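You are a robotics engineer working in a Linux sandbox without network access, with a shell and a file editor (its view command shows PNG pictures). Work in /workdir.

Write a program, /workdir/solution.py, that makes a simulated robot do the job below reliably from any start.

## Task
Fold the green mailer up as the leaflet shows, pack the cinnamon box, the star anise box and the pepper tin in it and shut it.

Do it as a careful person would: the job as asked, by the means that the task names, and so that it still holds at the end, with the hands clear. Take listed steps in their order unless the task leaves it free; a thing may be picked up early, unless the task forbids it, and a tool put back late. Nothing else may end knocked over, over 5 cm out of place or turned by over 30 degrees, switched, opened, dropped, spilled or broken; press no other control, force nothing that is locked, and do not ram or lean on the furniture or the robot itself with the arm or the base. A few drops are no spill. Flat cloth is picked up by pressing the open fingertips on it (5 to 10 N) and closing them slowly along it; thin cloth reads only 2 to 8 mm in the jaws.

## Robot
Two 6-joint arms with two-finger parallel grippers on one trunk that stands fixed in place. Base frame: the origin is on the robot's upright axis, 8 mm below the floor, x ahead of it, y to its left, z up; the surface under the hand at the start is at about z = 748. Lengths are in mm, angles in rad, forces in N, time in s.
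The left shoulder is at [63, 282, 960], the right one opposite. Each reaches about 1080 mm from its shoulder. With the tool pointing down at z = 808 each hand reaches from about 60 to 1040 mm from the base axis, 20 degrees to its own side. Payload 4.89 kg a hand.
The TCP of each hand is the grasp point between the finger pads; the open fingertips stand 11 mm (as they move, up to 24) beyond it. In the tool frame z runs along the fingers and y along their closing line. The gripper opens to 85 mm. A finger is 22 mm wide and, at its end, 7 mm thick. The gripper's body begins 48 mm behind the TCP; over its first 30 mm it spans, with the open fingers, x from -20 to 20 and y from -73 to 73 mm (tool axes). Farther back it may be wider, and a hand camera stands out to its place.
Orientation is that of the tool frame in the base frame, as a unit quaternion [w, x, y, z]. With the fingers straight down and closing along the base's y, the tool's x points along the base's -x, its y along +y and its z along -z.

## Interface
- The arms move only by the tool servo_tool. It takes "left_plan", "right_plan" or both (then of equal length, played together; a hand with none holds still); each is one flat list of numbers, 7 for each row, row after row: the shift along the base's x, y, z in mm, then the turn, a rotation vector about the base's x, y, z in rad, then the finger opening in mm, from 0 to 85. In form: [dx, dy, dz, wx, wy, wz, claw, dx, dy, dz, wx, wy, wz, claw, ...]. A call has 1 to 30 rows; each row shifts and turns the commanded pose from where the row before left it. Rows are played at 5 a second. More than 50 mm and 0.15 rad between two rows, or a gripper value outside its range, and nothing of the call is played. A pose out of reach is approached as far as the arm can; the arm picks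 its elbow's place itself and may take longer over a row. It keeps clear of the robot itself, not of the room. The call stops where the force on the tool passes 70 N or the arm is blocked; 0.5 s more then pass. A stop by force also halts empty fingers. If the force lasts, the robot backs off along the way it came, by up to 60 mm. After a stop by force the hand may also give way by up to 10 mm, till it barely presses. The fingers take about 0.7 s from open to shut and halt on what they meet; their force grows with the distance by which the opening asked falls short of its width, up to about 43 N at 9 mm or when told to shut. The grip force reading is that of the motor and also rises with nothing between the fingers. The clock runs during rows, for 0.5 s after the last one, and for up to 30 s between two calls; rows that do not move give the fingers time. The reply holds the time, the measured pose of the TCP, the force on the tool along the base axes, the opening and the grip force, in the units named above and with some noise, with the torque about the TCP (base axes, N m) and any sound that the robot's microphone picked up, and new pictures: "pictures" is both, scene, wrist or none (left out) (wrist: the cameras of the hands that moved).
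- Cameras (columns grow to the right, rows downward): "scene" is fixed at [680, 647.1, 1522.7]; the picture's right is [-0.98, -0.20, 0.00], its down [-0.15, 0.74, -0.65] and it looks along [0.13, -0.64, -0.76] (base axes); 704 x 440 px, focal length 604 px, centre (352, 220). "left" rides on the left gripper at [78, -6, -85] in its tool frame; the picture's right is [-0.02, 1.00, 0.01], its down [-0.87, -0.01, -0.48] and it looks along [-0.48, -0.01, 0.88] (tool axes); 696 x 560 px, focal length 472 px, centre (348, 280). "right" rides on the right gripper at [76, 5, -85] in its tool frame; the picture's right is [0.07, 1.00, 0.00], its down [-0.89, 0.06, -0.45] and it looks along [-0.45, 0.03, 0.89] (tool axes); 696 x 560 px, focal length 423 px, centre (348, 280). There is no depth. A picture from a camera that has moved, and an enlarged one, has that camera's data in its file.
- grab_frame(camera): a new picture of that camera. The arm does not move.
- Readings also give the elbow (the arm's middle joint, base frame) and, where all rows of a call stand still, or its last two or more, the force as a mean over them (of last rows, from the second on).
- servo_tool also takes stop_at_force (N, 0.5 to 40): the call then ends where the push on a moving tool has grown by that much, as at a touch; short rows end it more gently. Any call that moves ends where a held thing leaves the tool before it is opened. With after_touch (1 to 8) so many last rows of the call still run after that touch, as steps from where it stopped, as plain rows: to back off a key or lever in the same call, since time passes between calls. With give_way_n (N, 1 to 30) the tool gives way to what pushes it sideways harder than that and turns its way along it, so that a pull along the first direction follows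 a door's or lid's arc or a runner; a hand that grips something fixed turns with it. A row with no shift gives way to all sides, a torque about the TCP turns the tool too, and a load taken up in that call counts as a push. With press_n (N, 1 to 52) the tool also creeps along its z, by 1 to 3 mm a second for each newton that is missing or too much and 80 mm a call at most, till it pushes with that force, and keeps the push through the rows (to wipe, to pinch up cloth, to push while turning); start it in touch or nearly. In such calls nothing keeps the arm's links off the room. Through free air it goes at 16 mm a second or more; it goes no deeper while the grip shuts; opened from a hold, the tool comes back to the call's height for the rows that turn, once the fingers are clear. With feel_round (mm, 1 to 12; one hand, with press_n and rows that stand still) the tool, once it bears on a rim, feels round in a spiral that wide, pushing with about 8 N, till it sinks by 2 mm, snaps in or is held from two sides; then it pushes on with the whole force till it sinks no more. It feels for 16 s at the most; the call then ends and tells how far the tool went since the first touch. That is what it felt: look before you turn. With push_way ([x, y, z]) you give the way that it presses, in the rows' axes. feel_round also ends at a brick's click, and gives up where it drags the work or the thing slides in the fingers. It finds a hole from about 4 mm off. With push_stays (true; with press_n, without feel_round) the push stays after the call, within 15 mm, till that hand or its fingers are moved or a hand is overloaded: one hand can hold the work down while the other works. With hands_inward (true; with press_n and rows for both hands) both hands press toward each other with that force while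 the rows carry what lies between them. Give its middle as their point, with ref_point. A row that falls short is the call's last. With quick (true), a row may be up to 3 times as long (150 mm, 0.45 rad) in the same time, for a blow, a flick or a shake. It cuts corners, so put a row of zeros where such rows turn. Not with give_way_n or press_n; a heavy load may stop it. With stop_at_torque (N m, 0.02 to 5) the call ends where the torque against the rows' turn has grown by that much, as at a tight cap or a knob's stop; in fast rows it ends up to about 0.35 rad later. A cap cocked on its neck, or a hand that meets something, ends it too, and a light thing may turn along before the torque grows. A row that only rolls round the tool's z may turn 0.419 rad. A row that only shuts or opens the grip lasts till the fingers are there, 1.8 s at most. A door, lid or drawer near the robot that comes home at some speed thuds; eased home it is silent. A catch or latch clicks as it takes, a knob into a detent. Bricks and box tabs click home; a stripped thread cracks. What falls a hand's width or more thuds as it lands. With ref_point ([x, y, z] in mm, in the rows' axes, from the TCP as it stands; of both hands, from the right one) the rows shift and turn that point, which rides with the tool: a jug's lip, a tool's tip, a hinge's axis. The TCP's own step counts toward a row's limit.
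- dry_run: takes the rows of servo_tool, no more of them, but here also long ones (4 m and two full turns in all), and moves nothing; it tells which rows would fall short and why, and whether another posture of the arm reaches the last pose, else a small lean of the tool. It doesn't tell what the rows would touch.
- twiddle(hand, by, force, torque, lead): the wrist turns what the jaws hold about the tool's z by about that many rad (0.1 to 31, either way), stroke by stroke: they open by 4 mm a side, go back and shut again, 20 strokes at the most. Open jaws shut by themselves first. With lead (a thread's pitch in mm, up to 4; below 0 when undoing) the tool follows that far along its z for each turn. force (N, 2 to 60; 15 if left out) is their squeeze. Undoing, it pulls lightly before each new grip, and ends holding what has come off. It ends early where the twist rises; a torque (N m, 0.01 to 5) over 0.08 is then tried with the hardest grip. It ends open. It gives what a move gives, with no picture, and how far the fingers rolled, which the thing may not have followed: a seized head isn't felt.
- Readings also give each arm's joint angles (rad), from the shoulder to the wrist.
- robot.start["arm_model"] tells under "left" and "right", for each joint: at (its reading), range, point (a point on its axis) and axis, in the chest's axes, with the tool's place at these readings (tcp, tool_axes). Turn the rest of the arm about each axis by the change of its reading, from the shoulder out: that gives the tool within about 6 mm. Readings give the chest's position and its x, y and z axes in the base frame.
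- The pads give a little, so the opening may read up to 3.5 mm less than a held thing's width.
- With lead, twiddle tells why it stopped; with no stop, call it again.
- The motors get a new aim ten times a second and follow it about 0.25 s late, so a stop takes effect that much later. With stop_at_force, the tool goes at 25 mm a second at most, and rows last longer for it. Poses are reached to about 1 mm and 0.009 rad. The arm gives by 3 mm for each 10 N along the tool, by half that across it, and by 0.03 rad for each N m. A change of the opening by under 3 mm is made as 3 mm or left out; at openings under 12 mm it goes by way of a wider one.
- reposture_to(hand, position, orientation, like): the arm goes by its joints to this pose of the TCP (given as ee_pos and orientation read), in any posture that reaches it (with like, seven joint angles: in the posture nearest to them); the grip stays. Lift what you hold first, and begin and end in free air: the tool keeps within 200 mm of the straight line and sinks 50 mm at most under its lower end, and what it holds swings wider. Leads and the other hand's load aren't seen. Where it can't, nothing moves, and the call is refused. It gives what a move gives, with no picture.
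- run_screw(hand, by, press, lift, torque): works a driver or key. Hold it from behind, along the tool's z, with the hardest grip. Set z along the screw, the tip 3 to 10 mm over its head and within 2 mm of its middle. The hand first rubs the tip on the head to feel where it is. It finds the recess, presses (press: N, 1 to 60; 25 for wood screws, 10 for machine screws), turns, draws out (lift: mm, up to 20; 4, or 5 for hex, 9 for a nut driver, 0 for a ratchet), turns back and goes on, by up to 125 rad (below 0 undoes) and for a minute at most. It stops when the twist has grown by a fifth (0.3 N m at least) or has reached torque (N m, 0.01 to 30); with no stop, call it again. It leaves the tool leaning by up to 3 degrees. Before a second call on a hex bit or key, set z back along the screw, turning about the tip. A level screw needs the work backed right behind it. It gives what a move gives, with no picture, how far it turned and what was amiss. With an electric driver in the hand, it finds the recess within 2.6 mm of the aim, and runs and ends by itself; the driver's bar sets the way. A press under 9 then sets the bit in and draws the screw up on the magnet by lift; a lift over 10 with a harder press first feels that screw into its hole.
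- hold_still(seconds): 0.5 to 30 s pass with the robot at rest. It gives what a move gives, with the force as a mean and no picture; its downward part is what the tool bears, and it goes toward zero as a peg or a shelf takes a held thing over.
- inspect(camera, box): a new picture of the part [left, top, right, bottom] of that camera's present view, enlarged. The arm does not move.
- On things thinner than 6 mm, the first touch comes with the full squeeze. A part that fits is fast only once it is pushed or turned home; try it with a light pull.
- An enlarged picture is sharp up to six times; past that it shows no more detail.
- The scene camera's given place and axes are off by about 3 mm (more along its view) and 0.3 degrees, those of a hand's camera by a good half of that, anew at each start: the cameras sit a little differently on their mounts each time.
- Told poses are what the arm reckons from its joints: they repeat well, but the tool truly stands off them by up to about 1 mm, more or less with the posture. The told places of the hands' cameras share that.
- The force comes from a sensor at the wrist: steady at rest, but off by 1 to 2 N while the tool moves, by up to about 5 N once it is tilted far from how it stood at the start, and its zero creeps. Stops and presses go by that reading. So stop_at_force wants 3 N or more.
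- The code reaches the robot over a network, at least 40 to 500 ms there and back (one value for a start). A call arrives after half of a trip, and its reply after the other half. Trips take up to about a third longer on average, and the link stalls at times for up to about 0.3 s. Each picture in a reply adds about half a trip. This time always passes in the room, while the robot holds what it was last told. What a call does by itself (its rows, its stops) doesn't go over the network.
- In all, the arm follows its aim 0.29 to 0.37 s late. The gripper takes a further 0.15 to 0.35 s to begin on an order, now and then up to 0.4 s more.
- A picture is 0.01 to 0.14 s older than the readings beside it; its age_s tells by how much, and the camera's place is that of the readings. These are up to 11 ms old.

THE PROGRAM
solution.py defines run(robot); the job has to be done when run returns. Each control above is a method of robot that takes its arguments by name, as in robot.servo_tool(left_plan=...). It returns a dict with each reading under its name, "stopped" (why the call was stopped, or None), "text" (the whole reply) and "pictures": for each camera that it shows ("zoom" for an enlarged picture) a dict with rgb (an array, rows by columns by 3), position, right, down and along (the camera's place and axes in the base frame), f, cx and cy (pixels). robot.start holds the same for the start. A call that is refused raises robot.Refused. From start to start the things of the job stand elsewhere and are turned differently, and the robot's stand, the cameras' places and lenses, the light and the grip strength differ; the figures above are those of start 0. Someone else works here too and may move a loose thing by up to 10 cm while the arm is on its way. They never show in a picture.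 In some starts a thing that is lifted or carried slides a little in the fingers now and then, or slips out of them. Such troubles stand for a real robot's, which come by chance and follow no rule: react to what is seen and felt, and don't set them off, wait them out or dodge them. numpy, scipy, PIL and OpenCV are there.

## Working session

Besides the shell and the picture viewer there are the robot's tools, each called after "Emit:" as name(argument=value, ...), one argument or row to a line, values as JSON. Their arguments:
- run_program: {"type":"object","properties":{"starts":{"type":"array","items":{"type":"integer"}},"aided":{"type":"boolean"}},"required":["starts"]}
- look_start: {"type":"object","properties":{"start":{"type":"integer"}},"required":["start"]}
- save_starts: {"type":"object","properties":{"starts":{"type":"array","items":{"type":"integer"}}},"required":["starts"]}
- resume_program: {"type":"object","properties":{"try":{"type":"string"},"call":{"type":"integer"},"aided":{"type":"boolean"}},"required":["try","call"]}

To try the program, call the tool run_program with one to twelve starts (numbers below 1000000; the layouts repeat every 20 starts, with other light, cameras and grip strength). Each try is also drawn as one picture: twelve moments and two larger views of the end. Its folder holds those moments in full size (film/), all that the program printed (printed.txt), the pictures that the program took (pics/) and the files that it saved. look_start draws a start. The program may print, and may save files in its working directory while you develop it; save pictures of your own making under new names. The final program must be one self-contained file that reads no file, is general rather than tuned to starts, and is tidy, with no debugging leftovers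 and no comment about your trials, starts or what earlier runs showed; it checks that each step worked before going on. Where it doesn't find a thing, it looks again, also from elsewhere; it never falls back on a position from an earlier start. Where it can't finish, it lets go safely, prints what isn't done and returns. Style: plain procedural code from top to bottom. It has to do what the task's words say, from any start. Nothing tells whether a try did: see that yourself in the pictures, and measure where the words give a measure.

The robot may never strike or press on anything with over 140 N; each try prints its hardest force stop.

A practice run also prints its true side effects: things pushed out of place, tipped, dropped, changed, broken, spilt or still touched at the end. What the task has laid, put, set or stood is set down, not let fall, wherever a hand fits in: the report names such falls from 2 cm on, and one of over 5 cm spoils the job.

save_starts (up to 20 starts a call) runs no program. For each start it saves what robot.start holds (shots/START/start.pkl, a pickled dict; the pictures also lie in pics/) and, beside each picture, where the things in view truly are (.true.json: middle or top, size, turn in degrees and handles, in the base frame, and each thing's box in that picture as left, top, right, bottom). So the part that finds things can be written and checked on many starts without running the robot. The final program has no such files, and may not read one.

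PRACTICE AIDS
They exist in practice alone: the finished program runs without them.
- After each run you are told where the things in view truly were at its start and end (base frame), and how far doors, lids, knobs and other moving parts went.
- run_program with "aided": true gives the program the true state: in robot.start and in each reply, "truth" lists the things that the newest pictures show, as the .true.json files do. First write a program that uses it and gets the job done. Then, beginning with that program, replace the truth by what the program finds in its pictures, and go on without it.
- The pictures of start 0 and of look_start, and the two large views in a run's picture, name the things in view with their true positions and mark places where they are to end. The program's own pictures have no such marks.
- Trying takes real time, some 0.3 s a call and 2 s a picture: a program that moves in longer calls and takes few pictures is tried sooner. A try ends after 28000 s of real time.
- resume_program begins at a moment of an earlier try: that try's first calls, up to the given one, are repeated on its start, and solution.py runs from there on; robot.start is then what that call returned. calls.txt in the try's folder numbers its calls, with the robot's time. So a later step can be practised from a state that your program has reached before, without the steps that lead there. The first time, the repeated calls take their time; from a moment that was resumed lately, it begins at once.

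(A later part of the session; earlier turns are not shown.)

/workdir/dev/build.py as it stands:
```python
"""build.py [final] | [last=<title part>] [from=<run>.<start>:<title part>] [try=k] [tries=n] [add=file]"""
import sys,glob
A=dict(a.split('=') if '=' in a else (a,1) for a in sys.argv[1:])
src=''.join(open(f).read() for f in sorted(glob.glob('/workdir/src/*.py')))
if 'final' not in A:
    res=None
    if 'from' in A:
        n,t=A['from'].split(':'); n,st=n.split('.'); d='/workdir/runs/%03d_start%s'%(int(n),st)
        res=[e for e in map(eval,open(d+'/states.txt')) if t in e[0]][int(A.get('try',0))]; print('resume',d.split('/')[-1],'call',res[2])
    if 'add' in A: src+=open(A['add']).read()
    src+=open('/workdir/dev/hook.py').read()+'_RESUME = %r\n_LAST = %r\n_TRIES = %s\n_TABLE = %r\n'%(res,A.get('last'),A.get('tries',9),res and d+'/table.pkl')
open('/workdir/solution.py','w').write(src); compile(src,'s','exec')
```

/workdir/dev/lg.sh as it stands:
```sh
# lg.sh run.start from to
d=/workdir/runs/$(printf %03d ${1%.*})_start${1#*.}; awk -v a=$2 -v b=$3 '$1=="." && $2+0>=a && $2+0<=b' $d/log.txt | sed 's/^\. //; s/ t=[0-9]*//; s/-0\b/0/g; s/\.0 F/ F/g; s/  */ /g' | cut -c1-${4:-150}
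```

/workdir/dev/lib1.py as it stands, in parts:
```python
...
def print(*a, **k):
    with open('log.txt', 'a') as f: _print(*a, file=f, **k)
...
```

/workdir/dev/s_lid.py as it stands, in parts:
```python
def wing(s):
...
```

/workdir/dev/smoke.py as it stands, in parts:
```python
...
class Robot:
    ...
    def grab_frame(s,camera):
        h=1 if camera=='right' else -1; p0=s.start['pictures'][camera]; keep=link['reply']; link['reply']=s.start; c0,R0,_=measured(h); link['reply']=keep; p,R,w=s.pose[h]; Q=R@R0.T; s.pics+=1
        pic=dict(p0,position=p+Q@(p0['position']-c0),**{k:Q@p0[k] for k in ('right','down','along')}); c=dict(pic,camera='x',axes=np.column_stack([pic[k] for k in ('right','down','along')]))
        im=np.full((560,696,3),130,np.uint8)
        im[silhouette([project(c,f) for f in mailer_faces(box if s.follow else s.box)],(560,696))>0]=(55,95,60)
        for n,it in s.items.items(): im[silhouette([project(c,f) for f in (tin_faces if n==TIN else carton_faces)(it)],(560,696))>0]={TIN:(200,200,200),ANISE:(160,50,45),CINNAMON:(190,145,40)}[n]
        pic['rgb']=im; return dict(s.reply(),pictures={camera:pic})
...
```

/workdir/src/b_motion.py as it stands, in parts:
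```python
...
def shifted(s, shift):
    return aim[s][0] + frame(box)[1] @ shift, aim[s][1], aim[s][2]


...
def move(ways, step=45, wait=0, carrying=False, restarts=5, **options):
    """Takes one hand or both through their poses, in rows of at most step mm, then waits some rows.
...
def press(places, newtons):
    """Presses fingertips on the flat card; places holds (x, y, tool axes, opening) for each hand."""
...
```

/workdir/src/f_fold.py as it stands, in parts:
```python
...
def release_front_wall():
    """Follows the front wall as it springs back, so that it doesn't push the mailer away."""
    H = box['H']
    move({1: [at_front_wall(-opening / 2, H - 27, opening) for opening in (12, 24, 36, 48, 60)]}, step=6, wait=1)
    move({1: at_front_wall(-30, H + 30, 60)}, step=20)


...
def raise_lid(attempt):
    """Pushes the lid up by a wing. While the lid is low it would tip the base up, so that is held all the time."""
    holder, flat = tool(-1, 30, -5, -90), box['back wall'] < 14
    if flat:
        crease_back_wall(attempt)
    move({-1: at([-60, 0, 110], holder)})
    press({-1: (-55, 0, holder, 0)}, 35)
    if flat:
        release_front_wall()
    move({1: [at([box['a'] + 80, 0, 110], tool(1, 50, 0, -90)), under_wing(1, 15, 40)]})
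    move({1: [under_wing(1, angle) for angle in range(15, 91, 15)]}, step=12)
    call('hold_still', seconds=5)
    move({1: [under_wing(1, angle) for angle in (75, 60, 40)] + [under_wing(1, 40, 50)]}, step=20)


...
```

Emit:
run_program(
  starts=[273,274],
  aided=true,
)

```text
start 273: the program ran to its end; ended at 247 s after 105 calls; force stops 0; side effects: none; picture: runs/089_start273/film.png
truly, at the start (base frame, mm): green mailer middle [665.0, 73.0, 739.0], turned -104.0 degrees; cinnamon box middle [724.0, -356.0, 747.0], turned -151.0 degrees; green mailer inside top [669.0, 73.0, 741.0], turned -104.0 degrees; star anise box middle [573.0, 270.0, 747.0], turned 45.0 degrees; pepper tin middle [758.0, 295.0, 747.0], turned -114.0 degrees; green mailer right inner wall middle [623.0, -93.0, 739.0], turned to -0.0 degrees (shut 90.0, open 0.0); green mailer right wall top middle [630.0, -65.0, 739.0], turned to -0.0 degrees (shut 90.0, open 0.0); green mailer right front ear middle [566.0, -9.0, 739.0], turned to -0.0 degrees (shut 90.0, open 0.0); green mailer right outer wall middle [638.0, -35.0, 739.0], turned to -0.0 degrees (shut 90.0, open 0.0); green mailer right back ear middle [713.0, -46.0, 739.0], turned to 0.0 degrees (shut 90.0, open 0.0); green mailer front wall middle [591.0, 92.0, 739.0], turned to 0.0 degrees (shut 90.0, open 0.0); green mailer left inner wall middle [707.0, 240.0, 739.0], turned to -0.0 degrees (shut 90.0, open 0.0); green mailer left front ear middle [617.0, 193.0, 739.0], turned to -0.0 degrees (shut 90.0, open 0.0); green mailer left wall top middle [700.0, 212.0, 739.0], turned to -0.0 degrees (shut 90.0, open 0.0); green mailer right lid wing middle [790.0, -54.0, 739.0], turned to 0.0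 degrees (shut 90.0, open 0.0); green mailer left outer wall middle [692.0, 182.0, 739.0], turned to -0.0 degrees (shut 90.0, open 0.0)
truly, at the end (base frame, mm): green mailer middle [648.0, 22.0, 739.0], turned -90.0 degrees; cinnamon box middle [724.0, -356.0, 747.0], turned -151.0 degrees; green mailer inside top [652.0, 22.0, 741.0], turned -90.0 degrees; star anise box middle [845.0, 371.0, 747.0], turned 180.0 degrees; pepper tin middle [667.0, 355.0, 747.0], turned -112.0 degrees; green mailer right front ear middle [583.0, -82.0, 760.0], turned to 0.1 degrees (shut 90.0, open 0.0); green mailer left front ear middle [582.0, 125.0, 759.0], turned to -0.8 degrees (shut 90.0, open 0.0); green mailer right inner wall middle [649.0, -150.0, 740.0], turned to -0.0 degrees (shut 90.0, open 0.0); green mailer left inner wall middle [648.0, 193.0, 741.0], turned to -0.0 degrees (shut 90.0, open 0.0); green mailer right wall top middle [649.0, -121.0, 740.0], turned to -0.0 degrees (shut 90.0, open 0.0); green mailer left wall top middle [648.0, 164.0, 740.0], turned to -0.0 degrees (shut 90.0, open 0.0); green mailer right outer wall middle [648.0, -91.0, 740.0], turned to 0.6 degrees (shut 90.0, open 0.0); green mailer left outer wall middle [648.0, 134.0, 740.0], turned to 0.8 degrees (shut 90.0, open 0.0); green mailer front wall middle [582.0, 22.0, 760.0], turned to 52.4 degrees (shut 90.0, open 0.0); green mailer left back ear middle [717.0, 125.0, 757.0], turned to 0.5 degrees (shut 90.0, open 0.0); green mailer right back ear middle [717.0, -82.0, 757.0], turned to 0.1 degrees (shut 90.0, open 0.0)
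truly, parts that move: green mailer right inner wall turns from 90 (shut) to 0 (open) degrees: -0 at the start, -0 to -0 on the way, -0 at the end; green mailer right wall top turns from 90 (shut) to 0 (open) degrees: -0 at the start, -0 to -0 on the way, -0 at the end; green mailer right front ear turns from 90 (shut) to 0 (open) degrees: -0 at the start, -0 to 0.1 on the way, 0.1 at the end; green mailer right outer wall turns from 90 (shut) to 0 (open) degrees: -0 at the start, -0 to 2.3 on the way, 0.6 at the end; green mailer right back ear turns from 90 (shut) to 0 (open) degrees: 0 at the start, 0 to 0.1 on the way, 0.1 at the end; green mailer front wall turns from 90 (shut) to 0 (open) degrees: 0 at the start, 0 to 91 on the way, 52.4 at the end; green mailer left inner wall turns from 90 (shut) to 0 (open) degrees: -0 at the start, -0 to -0 on the way, -0 at the end; green mailer left front ear turns from 90 (shut) to 0 (open) degrees: -0 at the start, -0.8 to -0 on the way, -0.8 at the end

start 274: the program ran to its end; ended at 248 s after 116 calls; force stops 0; side effects: none; picture: runs/089_start274/film.png
truly, at the start (base frame, mm): green mailer middle [662.0, 26.0, 732.0], turned -88.0 degrees; cinnamon box middle [748.0, -293.0, 740.0], turned 147.0 degrees; green mailer inside top [667.0, 27.0, 733.0], turned -88.0 degrees; star anise box middle [857.0, 236.0, 739.0], turned -5.0 degrees; pepper tin middle [625.0, 286.0, 739.0], turned 14.0 degrees; green mailer right inner wall middle [668.0, -168.0, 732.0], turned to -0.0 degrees (shut 90.0, open 0.0); green mailer right wall top middle [667.0, -134.0, 732.0], turned to -0.0 degrees (shut 90.0, open 0.0); green mailer right outer wall middle [666.0, -100.0, 732.0], turned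 to -0.0 degrees (shut 90.0, open 0.0); green mailer right back ear middle [749.0, -87.0, 732.0], turned to 0.0 degrees (shut 90.0, open 0.0); green mailer right front ear middle [582.0, -92.0, 732.0], turned to -0.0 degrees (shut 90.0, open 0.0); green mailer right lid wing middle [834.0, -75.0, 732.0], turned to 0.0 degrees (shut 90.0, open 0.0); green mailer left inner wall middle [656.0, 220.0, 732.0], turned to -0.0 degrees (shut 90.0, open 0.0); green mailer back wall middle [747.0, 29.0, 732.0], turned to -0.0 degrees (shut 90.0, open 0.0); green mailer left wall top middle [657.0, 187.0, 732.0], turned to -0.0 degrees (shut 90.0, open 0.0); green mailer front wall middle [578.0, 24.0, 732.0], turned to 0.0 degrees (shut 90.0, open 0.0); green mailer left outer wall middle [658.0, 153.0, 732.0], turned to -0.0 degrees (shut 90.0, open 0.0)
truly, at the end (base frame, mm): green mailer middle [666.0, 26.0, 732.0], turned -87.0 degrees; cinnamon box middle [837.0, -285.0, 740.0], turned 180.0 degrees; green mailer inside top [670.0, 27.0, 733.0], turned -87.0 degrees; star anise box middle [836.0, 310.0, 739.0], turned 0.0 degrees; pepper tin middle [697.0, 370.0, 739.0], turned 15.0 degrees; green mailer left front ear middle [587.0, 138.0, 754.0], turned to -0.0 degrees (shut 90.0, open 0.0); green mailer right front ear middle [599.0, -93.0, 754.0], turned to -0.0 degrees (shut 90.0, open 0.0); green mailer left wall top middle [657.0, 187.0, 732.0], turned to 0.0 degrees (shut 90.0, open 0.0); green mailer left inner wall middle [655.0, 220.0, 733.0], turned to 0.0 degrees (shut 90.0, open 0.0); green mailer left outer wall middle [659.0, 153.0, 732.0], turned to 0.5 degrees (shut 90.0, open 0.0); green mailer front wall middle [592.0, 22.0, 755.0], turned to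 51.1 degrees (shut 90.0, open 0.0); green mailer right wall top middle [674.0, -134.0, 732.0], turned to -0.0 degrees (shut 90.0, open 0.0); green mailer right outer wall middle [672.0, -100.0, 732.0], turned to 0.1 degrees (shut 90.0, open 0.0); green mailer right inner wall middle [676.0, -167.0, 732.0], turned to -0.0 degrees (shut 90.0, open 0.0); green mailer left back ear middle [735.0, 146.0, 752.0], turned to 0.5 degrees (shut 90.0, open 0.0); green mailer left lid wing middle [796.0, 140.0, 812.0], turned to 0.5 degrees (shut 90.0, open 0.0)
truly, parts that move: green mailer right inner wall turns from 90 (shut) to 0 (open) degrees: -0 at the start, -0 to -0 on the way, -0 at the end; green mailer right wall top turns from 90 (shut) to 0 (open) degrees: -0 at the start, -0 to -0 on the way, -0 at the end; green mailer right outer wall turns from 90 (shut) to 0 (open) degrees: -0 at the start, -0 to 0.9 on the way, 0.1 at the end; green mailer right back ear turns from 90 (shut) to 0 (open) degrees: 0 at the start, 0 to 0.1 on the way, 0 at the end; green mailer right front ear turns from 90 (shut) to 0 (open) degrees: -0 at the start, -0 to -0 on the way, -0 at the end; green mailer right lid wing turns from 90 (shut) to 0 (open) degrees: 0 at the start, 0 to 9.4 on the way, 2.2 at the end; green mailer left inner wall turns from 90 (shut) to 0 (open) degrees: -0 at the start, -0 to -0 on the way, 0 at the end; green mailer back wall turns from 90 (shut) to 0 (open) degrees: -0 at the start, -0 to 87.9 on the way, 44.1 at the end
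```

```bash
cd /workdir && python3 dev/build.py final; for n in 273 274; do grep -v '^\. ' runs/089_start$n/log.txt | cut -c1-200; done; sh dev/lg.sh 89.273 78 105 170; echo; sh dev/lg.sh 89.274 88 116 170
```

```text
prepare @0  | site 648 20 abH [85.8 50.3 52.8] off [ 0.8  0.3 -0.9 -0.8]
prise_front_wall @52 fw=30 |
raise_lid @76 fw=52 bw=44 |
end t=246
prepare @0  | site 656 20 abH [95.7 54.1 61. ] off [ 0.2  0.1 -0.6 -1.1]
prise_front_wall @70 fw=29 |
raise_lid @87 fw=51 bw=44 |
end t=247
78 press:2 L[-45 85 16] w0 F[-1 1 -1] box -1 1 0
79 press:7 L[-45 85 10] w0 F[-1 -3 13] box -1 1 0
80 press:7 L[-45 85 10] w0 F[-1 -9 33] box -1 1 0
81 press:7 L[-46 85 10] w0 F[-1 -10 38] box -1 1 0
82 scoop_front_wall:3 R[36 -89 83] w60 F[0 0 0] L[-46 85 10] w0 F[-1 -11 38] box -1 1 0
83 scoop_front_wall:4 R[34 -53 26] w60.8 F[0 -5 2] L[-46 86 10] w0 F[0 -7 37] fw=49 box -1 2 0
84 scoop_front_wall:5 R[35 -48 27] w3.2 F[-2 8 0] L[-46 86 10] w0 F[0 -7 37] bw=2 fw=86 box 0 3 0 tilt 3
85 crease_back_wall:11 R[35 -4 116] w3.6 F[1 -7 4] L[-46 87 11] w0 F[0 -5 37] bw=54 fw=39 low=3 box 0 24 0 tilt 54
86 crease_back_wall:12 R[35 -4 116] w3.2 F[1 -7 5] L[-46 87 10] w0 F[0 -5 36] box 0 24 0 tilt 54
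87 crease_back_wall:13 R[35 -36 79] w3.2 F[0 -1 1] L[-46 87 10] w0 F[0 -5 37] bw=27 fw=63 row=2 box 0 8 0 tilt 27
88 crease_back_wall:14 L[-45 84 23] w0 F[-1 1 -2] low=1 box 0 10 0 tilt 26
89 crease_back_wall:15 L[-110 -1 160] w0 F[-1 0 -1] box 0 10 0 tilt 26
90 crease_back_wall:16 R[35 -51 34] w3.2 F[-1 -7 21] bw=25 fw=91 box -1 -2 0
91 raise_lid:5 R[35 -51 34] w3.2 F[-2 -7 20] L[-60 0 111] w0 F[0 1 0] box -1 -2 0
92 press:2 R[35 -51 34] w3.2 F[-1 -6 21] L[-55 0 14] w0 F[-1 1 -1] box -1 -2 0
93 press:7 R[35 -51 34] w3.2 F[-1 -6 20] L[-55 0 5] w0 F[0 -1 7] box -1 -1 0
94 press:7 R[35 -51 33] w3.2 F[-2 -5 19] L[-55 0 5] w0 F[0 -6 28] box -1 -1 0
95 press:7 R[35 -51 33] w3.2 F[-2 -5 19] L[-55 0 5] w0 F[0 -7 33] box -1 -1 0
96 release_front_wall:3 R[35 -81 25] w59.6 F[-1 1 0] L[-55 0 5] w0 F[-1 -7 34] fw=52 box -1 -1 0
97 release_front_wall:4 R[35 -81 83] w59.6 F[-1 0 -1] L[-55 0 5] w0 F[-1 -7 34] box -1 -1 0
98 raise_lid:9 R[137 165 14] w0 F[-2 -1 -1] L[-55 0 5] w0 F[-1 -7 34] box -1 -1 0
99 raise_lid:10 R[97 62 116] w0 F[-1 1 -2] L[-55 0 5] w0 F[-1 -6 34] bw=85 l=7 rlw=7 box -1 0 0
100 raise_lid:11 L[-55 1 5] w0 F[-1 -6 33] box -1 0 0
101 raise_lid:12 R[147 148 62] w0 F[-3 0 -2] L[-55 1 5] w0 F[-1 -6 34] bw=44 l=1 rlw=2 box -1 0 0
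102 look:2 R[147 148 77] w0 F[-2 -1 -2] L[-55 0 63] w0 F[-1 0 -1] box -2 -1 0
103 look:6 R[164 -113 246] w85 F[-1 0 -1] L[-162 -113 247] w85 F[0 0 0] row=1 box -2 -1 0

88 crease_back_wall:8 L[-45 96 25] w0 F[0 0 -1] box 0 1 0
89 press:2 L[-45 96 17] w0 F[0 0 -1] box 0 1 0
90 press:7 L[-45 96 11] w0 F[0 -4 13] box 0 1 0
91 press:7 L[-45 97 10] w0 F[0 -10 33] box 0 1 0
92 press:7 L[-45 97 10] w0 F[0 -11 37] box 0 1 0
93 scoop_front_wall:3 R[36 -101 92] w60.4 F[1 0 0] L[-45 97 10] w0 F[0 -11 37] box 0 1 0
94 scoop_front_wall:4 R[36 -56 35] w61.2 F[2 -5 0] L[-45 98 10] w0 F[0 -8 36] fw=57 box 1 2 0
95 scoop_front_wall:5 R[35 -52 36] w3.2 F[0 7 0] L[-45 98 10] w0 F[0 -7 36] bw=4 fw=85 box 1 3 0 tilt 4
96 crease_back_wall:11 R[34 -1 123] w3.2 F[-3 4 -11] L[-45 98 11] w0 F[0 -8 39] bw=55 fw=32 l=3 box 0 28 0 tilt 58
97 crease_back_wall:12 R[35 -1 123] w3.2 F[-3 4 -11] L[-45 98 11] w0 F[1 -8 39] box 0 28 0 tilt 58
98 crease_back_wall:13 R[35 -34 90] w3.2 F[-3 12 -8] L[-45 98 11] w0 F[0 -8 37] bw=34 fw=54 box 0 12 0 tilt 34
99 crease_back_wall:14 L[-46 97 23] w0 F[0 0 -1] fw=56 box 2 8 0 tilt 34
100 crease_back_wall:15 L[-110 -1 160] w0 F[0 0 -1] box 2 8 0 tilt 34
101 crease_back_wall:16 R[36 -54 34] w3.2 F[2 0 1] bw=24 fw=87 box 2 1 0 tilt 3
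102 raise_lid:5 L[-59 -1 110] w0 F[0 0 -1] box 2 1 0 tilt 3
103 press:2 L[-55 -1 14] w0 F[-1 0 0] box 2 1 0 tilt 3
104 press:7 L[-54 -1 6] w0 F[0 -3 12] fw=89 box 2 1 0 tilt 1
105 press:7 R[36 -54 30] w3.2 F[0 3 -10] L[-54 -1 5] w0 F[0 -6 28] box 2 1 0 tilt 1
106 press:7 R[36 -54 30] w3.2 F[0 4 -12] L[-54 -1 5] w0 F[0 -8 35] box 2 1 -1 tilt 1
107 release_front_wall:3 R[36 -85 34] w60.4 F[1 1 0] L[-55 -1 5] w0 F[-1 -7 32] fw=51 box 2 1 -1
108 release_front_wall:4 R[36 -84 91] w60.4 F[1 0 -1] L[-55 -1 5] w0 F[0 -7 32] l=0 box 2 1 -1
109 raise_lid:9 R[154 177 18] w0 F[4 2 -2] L[-55 0 5] w0 F[0 -7 33] box 2 1 -1
110 raise_lid:10 R[114 66 125] w0 F[4 3 -3] L[-55 0 5] w0 F[-2 -4 31] bw=88 l=6 rlw=9 box 1 4 1
111 raise_lid:11 L[-55 0 5] w0 F[-2 -4 31] box 1 4 1
112 raise_lid:12 R[164 158 69] w0 F[3 2 -2] L[-55 0 5] w0 F[-3 -4 31] bw=44 l=1 rlw=2 box 1 4 1
113 look:2 R[164 158 85] w0 F[3 2 -2] L[-55 -1 71] w0 F[0 0 -1] box 1 4 1
114 look:6 R[158 -121 245] w85 F[0 1 0] L[-166 -111 245] w84.8 F[0 1 0] box 1 4 1
```

```bash
cd /workdir && cat > dev/probe3.py <<'EOF'
def run(robot):
    s=robot.start; T={}
    for c in ('scene','left','right'): T.update({t['name']:t for t in robot.grab_frame(camera=c)['truth']})
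    ab=lambda n:''.join(w[0] for w in n.replace('green mailer ','').split())
    print('L',s.get('left_ee_pos'),s.get('left_ft_force'),'R',s.get('right_ee_pos'),s.get('right_ft_force'),s.get('stopped'))
    print([(t['centre'],t['yaw'],t['tilt']) for n,t in T.items() if n=='green mailer'],' '.join('%s=%.0f'%(ab(n),t['now']) for n,t in T.items() if 'now' in t and abs(t['now'])>2))
EOF
cp dev/probe3.py solution.py
```

```text
(no output)
```

Emit:
resume_program(
  try="088_start273",
  call=89,
  aided=true,
)

```text
start 273: the program ran to its end; ended at 209 s after 3 calls; force stops 0; side effects: spice mailer is still touched; spice mailer front is still touched; picture: runs/090_start273/film.png
truly, at the start (base frame, mm): green mailer middle [665.0, 73.0, 739.0], turned -104.0 degrees; cinnamon box middle [724.0, -356.0, 747.0], turned -151.0 degrees; green mailer inside top [669.0, 73.0, 741.0], turned -104.0 degrees; star anise box middle [573.0, 270.0, 747.0], turned 45.0 degrees; pepper tin middle [758.0, 295.0, 747.0], turned -114.0 degrees; green mailer right inner wall middle [623.0, -93.0, 739.0], turned to -0.0 degrees (shut 90.0, open 0.0); green mailer right wall top middle [630.0, -65.0, 739.0], turned to -0.0 degrees (shut 90.0, open 0.0); green mailer right front ear middle [566.0, -9.0, 739.0], turned to -0.0 degrees (shut 90.0, open 0.0); green mailer right outer wall middle [638.0, -35.0, 739.0], turned to -0.0 degrees (shut 90.0, open 0.0); green mailer right back ear middle [713.0, -46.0, 739.0], turned to 0.0 degrees (shut 90.0, open 0.0); green mailer front wall middle [591.0, 92.0, 739.0], turned to 0.0 degrees (shut 90.0, open 0.0); green mailer left inner wall middle [707.0, 240.0, 739.0], turned to -0.0 degrees (shut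 90.0, open 0.0); green mailer left front ear middle [617.0, 193.0, 739.0], turned to -0.0 degrees (shut 90.0, open 0.0); green mailer left wall top middle [700.0, 212.0, 739.0], turned to -0.0 degrees (shut 90.0, open 0.0); green mailer right lid wing middle [790.0, -54.0, 739.0], turned to 0.0 degrees (shut 90.0, open 0.0); green mailer left outer wall middle [692.0, 182.0, 739.0], turned to -0.0 degrees (shut 90.0, open 0.0)
truly, at the end (base frame, mm): green mailer middle [651.0, 18.0, 741.0], turned -90.0 degrees; cinnamon box middle [724.0, -356.0, 747.0], turned -151.0 degrees; green mailer inside top [655.0, 18.0, 742.0], turned -90.0 degrees; pepper tin middle [808.0, 295.0, 747.0], turned -114.0 degrees; green mailer front wall middle [601.0, 19.0, 767.0], turned to 89.3 degrees (shut 90.0, open 0.0); green mailer left outer wall middle [652.0, 130.0, 739.0], turned to 1.2 degrees (shut 90.0, open 0.0); green mailer left front ear middle [601.0, 122.0, 765.0], turned to 0.0 degrees (shut 90.0, open 0.0); green mailer right front ear middle [600.0, -85.0, 768.0], turned to 0.1 degrees (shut 90.0, open 0.0); green mailer left back ear middle [725.0, 122.0, 751.0], turned to 0.8 degrees (shut 90.0, open 0.0); green mailer right outer wall middle [651.0, -94.0, 743.0], turned to 0.9 degrees (shut 90.0, open 0.0); green mailer back wall middle [726.0, 18.0, 753.0], turned to 27.0 degrees (shut 90.0, open 0.0); green mailer left inner wall middle [652.0, 190.0, 740.0], turned to -0.0 degrees (shut 90.0, open 0.0); green mailer right wall top middle [651.0, -124.0, 744.0], turned to -0.0 degrees (shut 90.0, open 0.0); green mailer right back ear middle [724.0, -86.0, 754.0], turned to 0.1 degrees (shut 90.0, open 0.0); green mailer right inner wall middle [651.0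, -154.0, 745.0], turned to -0.0 degrees (shut 90.0, open 0.0); green mailer left lid wing middle [793.0, 111.0, 786.0], turned to 0.5 degrees (shut 90.0, open 0.0)
truly, parts that move: green mailer right inner wall turns from 90 (shut) to 0 (open) degrees: -0 at the start, -0 to -0 on the way, -0 at the end; green mailer right wall top turns from 90 (shut) to 0 (open) degrees: -0 at the start, -0 to -0 on the way, -0 at the end; green mailer right front ear turns from 90 (shut) to 0 (open) degrees: -0 at the start, -0 to 0.1 on the way, 0.1 at the end; green mailer right outer wall turns from 90 (shut) to 0 (open) degrees: -0 at the start, -0 to 1.1 on the way, 0.9 at the end; green mailer right back ear turns from 90 (shut) to 0 (open) degrees: 0 at the start, 0 to 0.1 on the way, 0.1 at the end; green mailer front wall turns from 90 (shut) to 0 (open) degrees: 0 at the start, 0 to 89.4 on the way, 89.3 at the end; green mailer left inner wall turns from 90 (shut) to 0 (open) degrees: -0 at the start, -0 to -0 on the way, -0 at the end; green mailer left front ear turns from 90 (shut) to 0 (open) degrees: -0 at the start, -0 to -0 on the way, 0 at the end
L [647.1, 86.0, 763.2] [-7.9, 0.9, 33.7] R [600.5, -20.8, 783.7] [3.0, 1.9, -9.5] None
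[([651.0, 18.0, 741.0], -90.0, 1)] fw=89 bw=27
```

Emit:
resume_program(
  try="088_start273",
  call=90,
  aided=true,
)

```text
start 273: the program ran to its end; ended at 210 s after 3 calls; force stops 1, the hardest at 70 N; side effects: spice mailer is still touched; spice mailer front is still touched; picture: runs/091_start273/film.png
truly, at the start (base frame, mm): green mailer middle [665.0, 73.0, 739.0], turned -104.0 degrees; cinnamon box middle [724.0, -356.0, 747.0], turned -151.0 degrees; green mailer inside top [669.0, 73.0, 741.0], turned -104.0 degrees; star anise box middle [573.0, 270.0, 747.0], turned 45.0 degrees; pepper tin middle [758.0, 295.0, 747.0], turned -114.0 degrees; green mailer right inner wall middle [623.0, -93.0, 739.0], turned to -0.0 degrees (shut 90.0, open 0.0); green mailer right wall top middle [630.0, -65.0, 739.0], turned to -0.0 degrees (shut 90.0, open 0.0); green mailer right front ear middle [566.0, -9.0, 739.0], turned to -0.0 degrees (shut 90.0, open 0.0); green mailer right outer wall middle [638.0, -35.0, 739.0], turned to -0.0 degrees (shut 90.0, open 0.0); green mailer right back ear middle [713.0, -46.0, 739.0], turned to 0.0 degrees (shut 90.0, open 0.0); green mailer front wall middle [591.0, 92.0, 739.0], turned to 0.0 degrees (shut 90.0, open 0.0); green mailer left inner wall middle [707.0, 240.0, 739.0], turned to -0.0 degrees (shut 90.0, open 0.0); green mailer left front ear middle [617.0, 193.0, 739.0], turned to -0.0 degrees (shut 90.0, open 0.0); green mailer left wall top middle [700.0, 212.0, 739.0], turned to -0.0 degrees (shut 90.0, open 0.0); green mailer right lid wing middle [790.0, -54.0, 739.0], turned to 0.0 degrees (shut 90.0, open 0.0); green mailer left outer wall middle [692.0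, 182.0, 739.0], turned to -0.0 degrees (shut 90.0, open 0.0)
truly, at the end (base frame, mm): green mailer middle [658.0, 20.0, 739.0], turned -86.0 degrees; cinnamon box middle [724.0, -356.0, 747.0], turned -151.0 degrees; green mailer inside top [662.0, 20.0, 741.0], turned -86.0 degrees; pepper tin middle [808.0, 295.0, 747.0], turned -114.0 degrees; green mailer front wall middle [600.0, 16.0, 765.0], turned to 73.8 degrees (shut 90.0, open 0.0); green mailer left outer wall middle [651.0, 132.0, 740.0], turned to 0.7 degrees (shut 90.0, open 0.0); green mailer left front ear middle [594.0, 120.0, 764.0], turned to 0.0 degrees (shut 90.0, open 0.0); green mailer right front ear middle [607.0, -87.0, 764.0], turned to 0.1 degrees (shut 90.0, open 0.0); green mailer left wall top middle [649.0, 162.0, 740.0], turned to 0.0 degrees (shut 90.0, open 0.0); green mailer left back ear middle [724.0, 128.0, 751.0], turned to 0.8 degrees (shut 90.0, open 0.0); green mailer back wall middle [732.0, 24.0, 751.0], turned to 26.4 degrees (shut 90.0, open 0.0); green mailer right outer wall middle [665.0, -92.0, 740.0], turned to 0.3 degrees (shut 90.0, open 0.0); green mailer left inner wall middle [647.0, 191.0, 740.0], turned to 0.0 degrees (shut 90.0, open 0.0); green mailer right wall top middle [667.0, -122.0, 740.0], turned to -0.1 degrees (shut 90.0, open 0.0); green mailer left lid wing middle [794.0, 121.0, 785.0], turned to 0.5 degrees (shut 90.0, open 0.0); green mailer right back ear middle [737.0, -79.0, 751.0], turned to 0.0 degrees (shut 90.0, open 0.0)
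truly, parts that move: green mailer right inner wall turns from 90 (shut) to 0 (open) degrees: -0 at the start, -0 to -0 on the way, -0 at the end; green mailer right wall top turns from 90 (shut) to 0 (open) degrees: -0 at the start, -0.1 to -0 on the way, -0.1 at the end; green mailer right front ear turns from 90 (shut) to 0 (open) degrees: -0 at the start, -0 to 0.1 on the way, 0.1 at the end; green mailer right outer wall turns from 90 (shut) to 0 (open) degrees: -0 at the start, -0 to 0.9 on the way, 0.3 at the end; green mailer right back ear turns from 90 (shut) to 0 (open) degrees: 0 at the start, 0 to 0.1 on the way, 0 at the end; green mailer front wall turns from 90 (shut) to 0 (open) degrees: 0 at the start, 0 to 89.3 on the way, 73.8 at the end; green mailer left inner wall turns from 90 (shut) to 0 (open) degrees: -0 at the start, -0 to -0 on the way, 0 at the end; green mailer left front ear turns from 90 (shut) to 0 (open) degrees: -0 at the start, -0 to -0 on the way, 0 at the end
L [648.7, 86.8, 764.8] [1.7, 0.4, 2.2] R [600.0, -21.4, 783.7] [-1.1, 0.3, 0.3] stopped in row 2 (left hand): the force on the tool passed its limit at 70 N (the readings are from after the stop); the commanded pose is now the measured one
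[([658.0, 20.0, 739.0], -86.0, 0)] fw=74 bw=26
```

```bash
cd /workdir && python3 - <<'EOF'
p='src/f_fold.py'; s=open(p).read()
old="""    press({-1: (-55, 0, holder, 0)}, 35)
    if flat:
        release_front_wall()
"""
new="""    press({-1: (-55, 0, holder, 0)}, 12)
    if flat:
        release_front_wall()
    move({-1: shifted(-1, -10 * Z)}, step=2)
"""
assert s.count(old)==1
s=s.replace(old,new)
old='''    """Pushes the lid up by a wing. While the lid is low it would tip the base up, so that is held all the time."""'''
new='''    """Pushes the lid up by a wing. While the lid is low it would tip the base up, so that is held all the time:
    lightly till the other hand has let go, lest it snap down, and then firmly."""'''
assert s.count(old)==1
s=s.replace(old,new)
open(p,'w').write(s)
EOF
python3 dev/build.py "last=raise the lid" && echo ok
```

```text
ok
```

Emit:
run_program(
  starts=[273,274,254,271],
  aided=true,
)

```text
start 273: the program ran to its end; ended at 240 s after 102 calls; force stops 0; side effects: none; picture: runs/092_start273/film.png
truly, at the start (base frame, mm): green mailer middle [665.0, 73.0, 739.0], turned -104.0 degrees; cinnamon box middle [724.0, -356.0, 747.0], turned -151.0 degrees; green mailer inside top [669.0, 73.0, 741.0], turned -104.0 degrees; star anise box middle [573.0, 270.0, 747.0], turned 45.0 degrees; pepper tin middle [758.0, 295.0, 747.0], turned -114.0 degrees; green mailer right inner wall middle [623.0, -93.0, 739.0], turned to -0.0 degrees (shut 90.0, open 0.0); green mailer right wall top middle [630.0, -65.0, 739.0], turned to -0.0 degrees (shut 90.0, open 0.0); green mailer right front ear middle [566.0, -9.0, 739.0], turned to -0.0 degrees (shut 90.0, open 0.0); green mailer right outer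 wall middle [638.0, -35.0, 739.0], turned to -0.0 degrees (shut 90.0, open 0.0); green mailer right back ear middle [713.0, -46.0, 739.0], turned to 0.0 degrees (shut 90.0, open 0.0); green mailer front wall middle [591.0, 92.0, 739.0], turned to 0.0 degrees (shut 90.0, open 0.0); green mailer left inner wall middle [707.0, 240.0, 739.0], turned to -0.0 degrees (shut 90.0, open 0.0); green mailer left front ear middle [617.0, 193.0, 739.0], turned to -0.0 degrees (shut 90.0, open 0.0); green mailer left wall top middle [700.0, 212.0, 739.0], turned to -0.0 degrees (shut 90.0, open 0.0); green mailer right lid wing middle [790.0, -54.0, 739.0], turned to 0.0 degrees (shut 90.0, open 0.0); green mailer left outer wall middle [692.0, 182.0, 739.0], turned to -0.0 degrees (shut 90.0, open 0.0)
truly, at the end (base frame, mm): green mailer middle [652.0, 22.0, 739.0], turned -89.0 degrees; cinnamon box middle [724.0, -356.0, 747.0], turned -151.0 degrees; green mailer inside top [656.0, 22.0, 741.0], turned -89.0 degrees; star anise box middle [628.0, 340.0, 747.0], turned 0.0 degrees; pepper tin middle [808.0, 296.0, 747.0], turned -114.0 degrees; green mailer left front ear middle [585.0, 125.0, 759.0], turned to 0.0 degrees (shut 90.0, open 0.0); green mailer right front ear middle [587.0, -83.0, 759.0], turned to 0.0 degrees (shut 90.0, open 0.0); green mailer left inner wall middle [651.0, 194.0, 741.0], turned to -0.0 degrees (shut 90.0, open 0.0); green mailer left wall top middle [651.0, 164.0, 740.0], turned to -0.0 degrees (shut 90.0, open 0.0); green mailer right inner wall middle [654.0, -150.0, 740.0], turned to -0.0 degrees (shut 90.0, open 0.0); green mailer right wall top middle [654.0, -120.0, 740.0], turned to -0.0 degrees (shut 90.0, open 0.0); green mailer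 left outer wall middle [651.0, 134.0, 740.0], turned to 0.7 degrees (shut 90.0, open 0.0); green mailer right outer wall middle [654.0, -90.0, 740.0], turned to 0.5 degrees (shut 90.0, open 0.0); green mailer front wall middle [586.0, 21.0, 760.0], turned to 51.1 degrees (shut 90.0, open 0.0); green mailer left back ear middle [719.0, 126.0, 758.0], turned to 0.7 degrees (shut 90.0, open 0.0); green mailer left lid wing middle [772.0, 116.0, 813.0], turned to 0.5 degrees (shut 90.0, open 0.0)
truly, parts that move: green mailer right inner wall turns from 90 (shut) to 0 (open) degrees: -0 at the start, -0 to -0 on the way, -0 at the end; green mailer right wall top turns from 90 (shut) to 0 (open) degrees: -0 at the start, -0 to -0 on the way, -0 at the end; green mailer right front ear turns from 90 (shut) to 0 (open) degrees: -0 at the start, -0 to -0 on the way, 0 at the end; green mailer right outer wall turns from 90 (shut) to 0 (open) degrees: -0 at the start, -0 to 1.1 on the way, 0.5 at the end; green mailer right back ear turns from 90 (shut) to 0 (open) degrees: 0 at the start, 0 to 0 on the way, 0 at the end; green mailer front wall turns from 90 (shut) to 0 (open) degrees: 0 at the start, 0 to 89.2 on the way, 51.1 at the end; green mailer left inner wall turns from 90 (shut) to 0 (open) degrees: -0 at the start, -0 to -0 on the way, -0 at the end; green mailer left front ear turns from 90 (shut) to 0 (open) degrees: -0 at the start, -0 to -0 on the way, 0 at the end

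start 274: the program ran to its end; ended at 230 s after 105 calls; force stops 0; side effects: none; picture: runs/092_start274/film.png
truly, at the start (base frame, mm): green mailer middle [662.0, 26.0, 732.0], turned -88.0 degrees; cinnamon box middle [748.0, -293.0, 740.0], turned 147.0 degrees; green mailer inside top [667.0, 27.0, 733.0], turned -88.0 degrees; star anise box middle [857.0, 236.0, 739.0], turned -5.0 degrees; pepper tin middle [625.0, 286.0, 739.0], turned 14.0 degrees; green mailer right inner wall middle [668.0, -168.0, 732.0], turned to -0.0 degrees (shut 90.0, open 0.0); green mailer right wall top middle [667.0, -134.0, 732.0], turned to -0.0 degrees (shut 90.0, open 0.0); green mailer right outer wall middle [666.0, -100.0, 732.0], turned to -0.0 degrees (shut 90.0, open 0.0); green mailer right back ear middle [749.0, -87.0, 732.0], turned to 0.0 degrees (shut 90.0, open 0.0); green mailer right front ear middle [582.0, -92.0, 732.0], turned to -0.0 degrees (shut 90.0, open 0.0); green mailer right lid wing middle [834.0, -75.0, 732.0], turned to 0.0 degrees (shut 90.0, open 0.0); green mailer left inner wall middle [656.0, 220.0, 732.0], turned to -0.0 degrees (shut 90.0, open 0.0); green mailer back wall middle [747.0, 29.0, 732.0], turned to -0.0 degrees (shut 90.0, open 0.0); green mailer left wall top middle [657.0, 187.0, 732.0], turned to -0.0 degrees (shut 90.0, open 0.0); green mailer front wall middle [578.0, 24.0, 732.0], turned to 0.0 degrees (shut 90.0, open 0.0); green mailer left outer wall middle [658.0, 153.0, 732.0], turned to -0.0 degrees (shut 90.0, open 0.0)
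truly, at the end (base frame, mm): green mailer middle [669.0, 26.0, 732.0], turned -85.0 degrees; cinnamon box middle [837.0, -285.0, 740.0], turned 180.0 degrees; green mailer inside top [673.0, 27.0, 733.0], turned -85.0 degrees; star anise box middle [836.0, 310.0, 739.0], turned 0.0 degrees; pepper tin middle [697.0, 370.0, 739.0], turned 13.0 degrees; green mailer left front ear middle [585.0, 135.0, 754.0], turned to 0.0 degrees (shut 90.0, open 0.0); green mailer right front ear middle [607.0, -96.0, 754.0], turned to 0.0 degrees (shut 90.0, open 0.0); green mailer left inner wall middle [651.0, 220.0, 732.0], turned to -0.0 degrees (shut 90.0, open 0.0); green mailer left wall top middle [654.0, 186.0, 732.0], turned to -0.0 degrees (shut 90.0, open 0.0); green mailer left outer wall middle [657.0, 152.0, 732.0], turned to 0.5 degrees (shut 90.0, open 0.0); green mailer front wall middle [595.0, 20.0, 755.0], turned to 50.0 degrees (shut 90.0, open 0.0); green mailer right wall top middle [684.0, -134.0, 732.0], turned to -0.0 degrees (shut 90.0, open 0.0); green mailer right outer wall middle [680.0, -100.0, 732.0], turned to 0.1 degrees (shut 90.0, open 0.0); green mailer right inner wall middle [687.0, -167.0, 732.0], turned to -0.0 degrees (shut 90.0, open 0.0); green mailer left back ear middle [732.0, 148.0, 753.0], turned to 0.5 degrees (shut 90.0, open 0.0); green mailer left lid wing middle [791.0, 145.0, 815.0], turned to 0.5 degrees (shut 90.0, open 0.0)
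truly, parts that move: green mailer right inner wall turns from 90 (shut) to 0 (open) degrees: -0 at the start, -0 to -0 on the way, -0 at the end; green mailer right wall top turns from 90 (shut) to 0 (open) degrees: -0 at the start, -0 to -0 on the way, -0 at the end; green mailer right outer wall turns from 90 (shut) to 0 (open) degrees: -0 at the start, -0 to 0.9 on the way, 0.1 at the end; green mailer right back ear turns from 90 (shut) to 0 (open) degrees: 0 at the start, 0 to 0.1 on the way, 0 at the end; green mailer right front ear turns from 90 (shut) to 0 (open) degrees: -0 at the start, -0 to -0 on the way, 0 at the end; green mailer right lid wing turns from 90 (shut) to 0 (open) degrees: 0 at the start, 0 to 12.9 on the way, 5.2 at the end; green mailer left inner wall turns from 90 (shut) to 0 (open) degrees: -0 at the start, -0 to -0 on the way, -0 at the end; green mailer back wall turns from 90 (shut) to 0 (open) degrees: -0 at the start, -0 to 91.1 on the way, 46.3 at the end

start 254: the program ran to its end; ended at 271 s after 113 calls; force stops 0; side effects: none; picture: runs/092_start254/film.png
truly, at the start (base frame, mm): green mailer middle [662.0, 26.0, 732.0], turned -88.0 degrees; cinnamon box middle [748.0, -293.0, 740.0], turned 147.0 degrees; green mailer inside top [667.0, 26.0, 733.0], turned -88.0 degrees; star anise box middle [857.0, 236.0, 739.0], turned -5.0 degrees; pepper tin middle [625.0, 286.0, 739.0], turned 14.0 degrees; green mailer right inner wall middle [668.0, -168.0, 732.0], turned to -0.0 degrees (shut 90.0, open 0.0); green mailer right wall top middle [667.0, -134.0, 732.0], turned to -0.0 degrees (shut 90.0, open 0.0); green mailer right outer wall middle [666.0, -100.0, 732.0], turned to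 -0.0 degrees (shut 90.0, open 0.0); green mailer right front ear middle [582.0, -92.0, 732.0], turned to -0.0 degrees (shut 90.0, open 0.0); green mailer right back ear middle [749.0, -87.0, 732.0], turned to 0.0 degrees (shut 90.0, open 0.0); green mailer right lid wing middle [834.0, -76.0, 732.0], turned to 0.0 degrees (shut 90.0, open 0.0); green mailer left inner wall middle [656.0, 220.0, 732.0], turned to -0.0 degrees (shut 90.0, open 0.0); green mailer left front ear middle [575.0, 139.0, 732.0], turned to -0.0 degrees (shut 90.0, open 0.0); green mailer left wall top middle [657.0, 187.0, 732.0], turned to -0.0 degrees (shut 90.0, open 0.0); green mailer front wall middle [578.0, 24.0, 732.0], turned to 0.0 degrees (shut 90.0, open 0.0); green mailer back wall middle [747.0, 29.0, 732.0], turned to -0.0 degrees (shut 90.0, open 0.0)
truly, at the end (base frame, mm): green mailer middle [663.0, 26.0, 732.0], turned -87.0 degrees; cinnamon box middle [837.0, -285.0, 740.0], turned 180.0 degrees; green mailer inside top [667.0, 27.0, 733.0], turned -87.0 degrees; star anise box middle [836.0, 324.0, 739.0], turned 0.0 degrees; pepper tin middle [697.0, 370.0, 739.0], turned 14.0 degrees; green mailer right front ear middle [596.0, -93.0, 754.0], turned to 0.0 degrees (shut 90.0, open 0.0); green mailer left front ear middle [585.0, 138.0, 754.0], turned to 0.0 degrees (shut 90.0, open 0.0); green mailer left wall top middle [655.0, 187.0, 732.0], turned to -0.0 degrees (shut 90.0, open 0.0); green mailer left inner wall middle [654.0, 220.0, 732.0], turned to -0.0 degrees (shut 90.0, open 0.0); green mailer left outer wall middle [657.0, 153.0, 732.0], turned to 0.4 degrees (shut 90.0, open 0.0); green mailer right wall top middle [671.0, -134.0, 732.0], turned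 to -0.0 degrees (shut 90.0, open 0.0); green mailer front wall middle [590.0, 23.0, 755.0], turned to 51.2 degrees (shut 90.0, open 0.0); green mailer right outer wall middle [669.0, -100.0, 732.0], turned to 0.2 degrees (shut 90.0, open 0.0); green mailer right inner wall middle [672.0, -167.0, 732.0], turned to -0.0 degrees (shut 90.0, open 0.0); green mailer left back ear middle [732.0, 146.0, 752.0], turned to 0.4 degrees (shut 90.0, open 0.0); green mailer left lid wing middle [794.0, 140.0, 812.0], turned to 0.4 degrees (shut 90.0, open 0.0)
truly, parts that move: green mailer right inner wall turns from 90 (shut) to 0 (open) degrees: -0 at the start, -0 to -0 on the way, -0 at the end; green mailer right wall top turns from 90 (shut) to 0 (open) degrees: -0 at the start, -0 to -0 on the way, -0 at the end; green mailer right outer wall turns from 90 (shut) to 0 (open) degrees: -0 at the start, -0 to 1 on the way, 0.2 at the end; green mailer right front ear turns from 90 (shut) to 0 (open) degrees: -0 at the start, -0 to -0 on the way, 0 at the end; green mailer right back ear turns from 90 (shut) to 0 (open) degrees: 0 at the start, 0 to 0 on the way, 0 at the end; green mailer right lid wing turns from 90 (shut) to 0 (open) degrees: 0 at the start, 0 to 8.7 on the way, 1.4 at the end; green mailer left inner wall turns from 90 (shut) to 0 (open) degrees: -0 at the start, -0 to -0 on the way, -0 at the end; green mailer left front ear turns from 90 (shut) to 0 (open) degrees: -0 at the start, -0 to -0 on the way, 0 at the end

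start 271: the program ran to its end; ended at 233 s after 100 calls; force stops 0; side effects: none; picture: runs/092_start271/film.png
truly, at the start (base frame, mm): green mailer middle [440.0, -52.0, 732.0], turned -59.0 degrees; cinnamon box middle [357.0, 254.0, 739.0], turned -132.0 degrees; green mailer inside top [444.0, -49.0, 734.0], turned -59.0 degrees; star anise box middle [428.0, 377.0, 739.0], turned 49.0 degrees; pepper tin middle [329.0, -224.0, 739.0], turned -160.0 degrees; green mailer right inner wall middle [532.0, -203.0, 732.0], turned to -0.0 degrees (shut 90.0, open 0.0); green mailer right wall top middle [517.0, -178.0, 732.0], turned to -0.0 degrees (shut 90.0, open 0.0); green mailer right outer wall middle [501.0, -153.0, 732.0], turned to -0.0 degrees (shut 90.0, open 0.0); green mailer right back ear middle [566.0, -105.0, 732.0], turned to 0.0 degrees (shut 90.0, open 0.0); green mailer right front ear middle [429.0, -188.0, 732.0], turned to -0.0 degrees (shut 90.0, open 0.0); green mailer right lid wing middle [630.0, -53.0, 732.0], turned to 0.0 degrees (shut 90.0, open 0.0); green mailer back wall middle [510.0, -9.0, 732.0], turned to -0.0 degrees (shut 90.0, open 0.0); green mailer front wall middle [370.0, -94.0, 732.0], turned to 0.0 degrees (shut 90.0, open 0.0); green mailer lid middle [578.0, 32.0, 732.0], turned to -0.0 degrees (shut 90.0, open 0.0); mailer leaflet middle [822.0, 28.0, 863.0], turned -95.0 degrees; green mailer tuck flap middle [644.0, 71.0, 732.0], turned to -0.0 degrees (shut 90.0, open 0.0)
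truly, at the end (base frame, mm): green mailer middle [427.0, -21.0, 732.0], turned -86.0 degrees; cinnamon box middle [511.0, 300.0, 739.0], turned 0.0 degrees; green mailer inside top [432.0, -20.0, 734.0], turned -86.0 degrees; star anise box middle [428.0, 377.0, 739.0], turned 49.0 degrees; pepper tin middle [470.0, -355.0, 739.0], turned -159.0 degrees; green mailer right front ear middle [366.0, -137.0, 752.0], turned to 0.0 degrees (shut 90.0, open 0.0); green mailer left front ear middle [348.0, 85.0, 752.0], turned to 0.0 degrees (shut 90.0, open 0.0); green mailer left lid wing middle [550.0, 88.0, 807.0], turned to 0.5 degrees (shut 90.0, open 0.0); green mailer left inner wall middle [414.0, 156.0, 733.0], turned to -0.0 degrees (shut 90.0, open 0.0); green mailer left wall top middle [416.0, 127.0, 733.0], turned to -0.0 degrees (shut 90.0, open 0.0); green mailer left outer wall middle [418.0, 97.0, 732.0], turned to 0.5 degrees (shut 90.0, open 0.0); green mailer right inner wall middle [441.0, -197.0, 733.0], turned to -0.0 degrees (shut 90.0, open 0.0); green mailer right wall top middle [439.0, -168.0, 732.0], turned to -0.0 degrees (shut 90.0, open 0.0); green mailer right outer wall middle [436.0, -138.0, 732.0], turned to 0.4 degrees (shut 90.0, open 0.0); green mailer left back ear middle [491.0, 96.0, 750.0], turned to 0.7 degrees (shut 90.0, open 0.0); green mailer right lid wing middle [565.0, -109.0, 808.0], turned to 1.4 degrees (shut 90.0, open 0.0)
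truly, parts that move: green mailer right inner wall turns from 90 (shut) to 0 (open) degrees: -0 at the start, -0 to -0 on the way, -0 at the end; green mailer right wall top turns from 90 (shut) to 0 (open) degrees: -0 at the start, -0 to -0 on the way, -0 at the end; green mailer right outer wall turns from 90 (shut) to 0 (open) degrees: -0 at the start, -0 to 1.7 on the way, 0.4 at the end; green mailer right back ear turns from 90 (shut) to 0 (open) degrees: 0 at the start, 0 to 0.1 on the way, 0.1 at the end; green mailer right front ear turns from 90 (shut) to 0 (open) degrees: -0 at the start, -0 to -0 on the way, 0 at the end; green mailer right lid wing turns from 90 (shut) to 0 (open) degrees: 0 at the start, 0 to 6.7 on the way, 1.4 at the end; green mailer back wall turns from 90 (shut) to 0 (open) degrees: -0 at the start, -0 to 86.2 on the way, 44.3 at the end; green mailer front wall turns from 90 (shut) to 0 (open) degrees: 0 at the start, 0 to 89.8 on the way, 51.8 at the end
```

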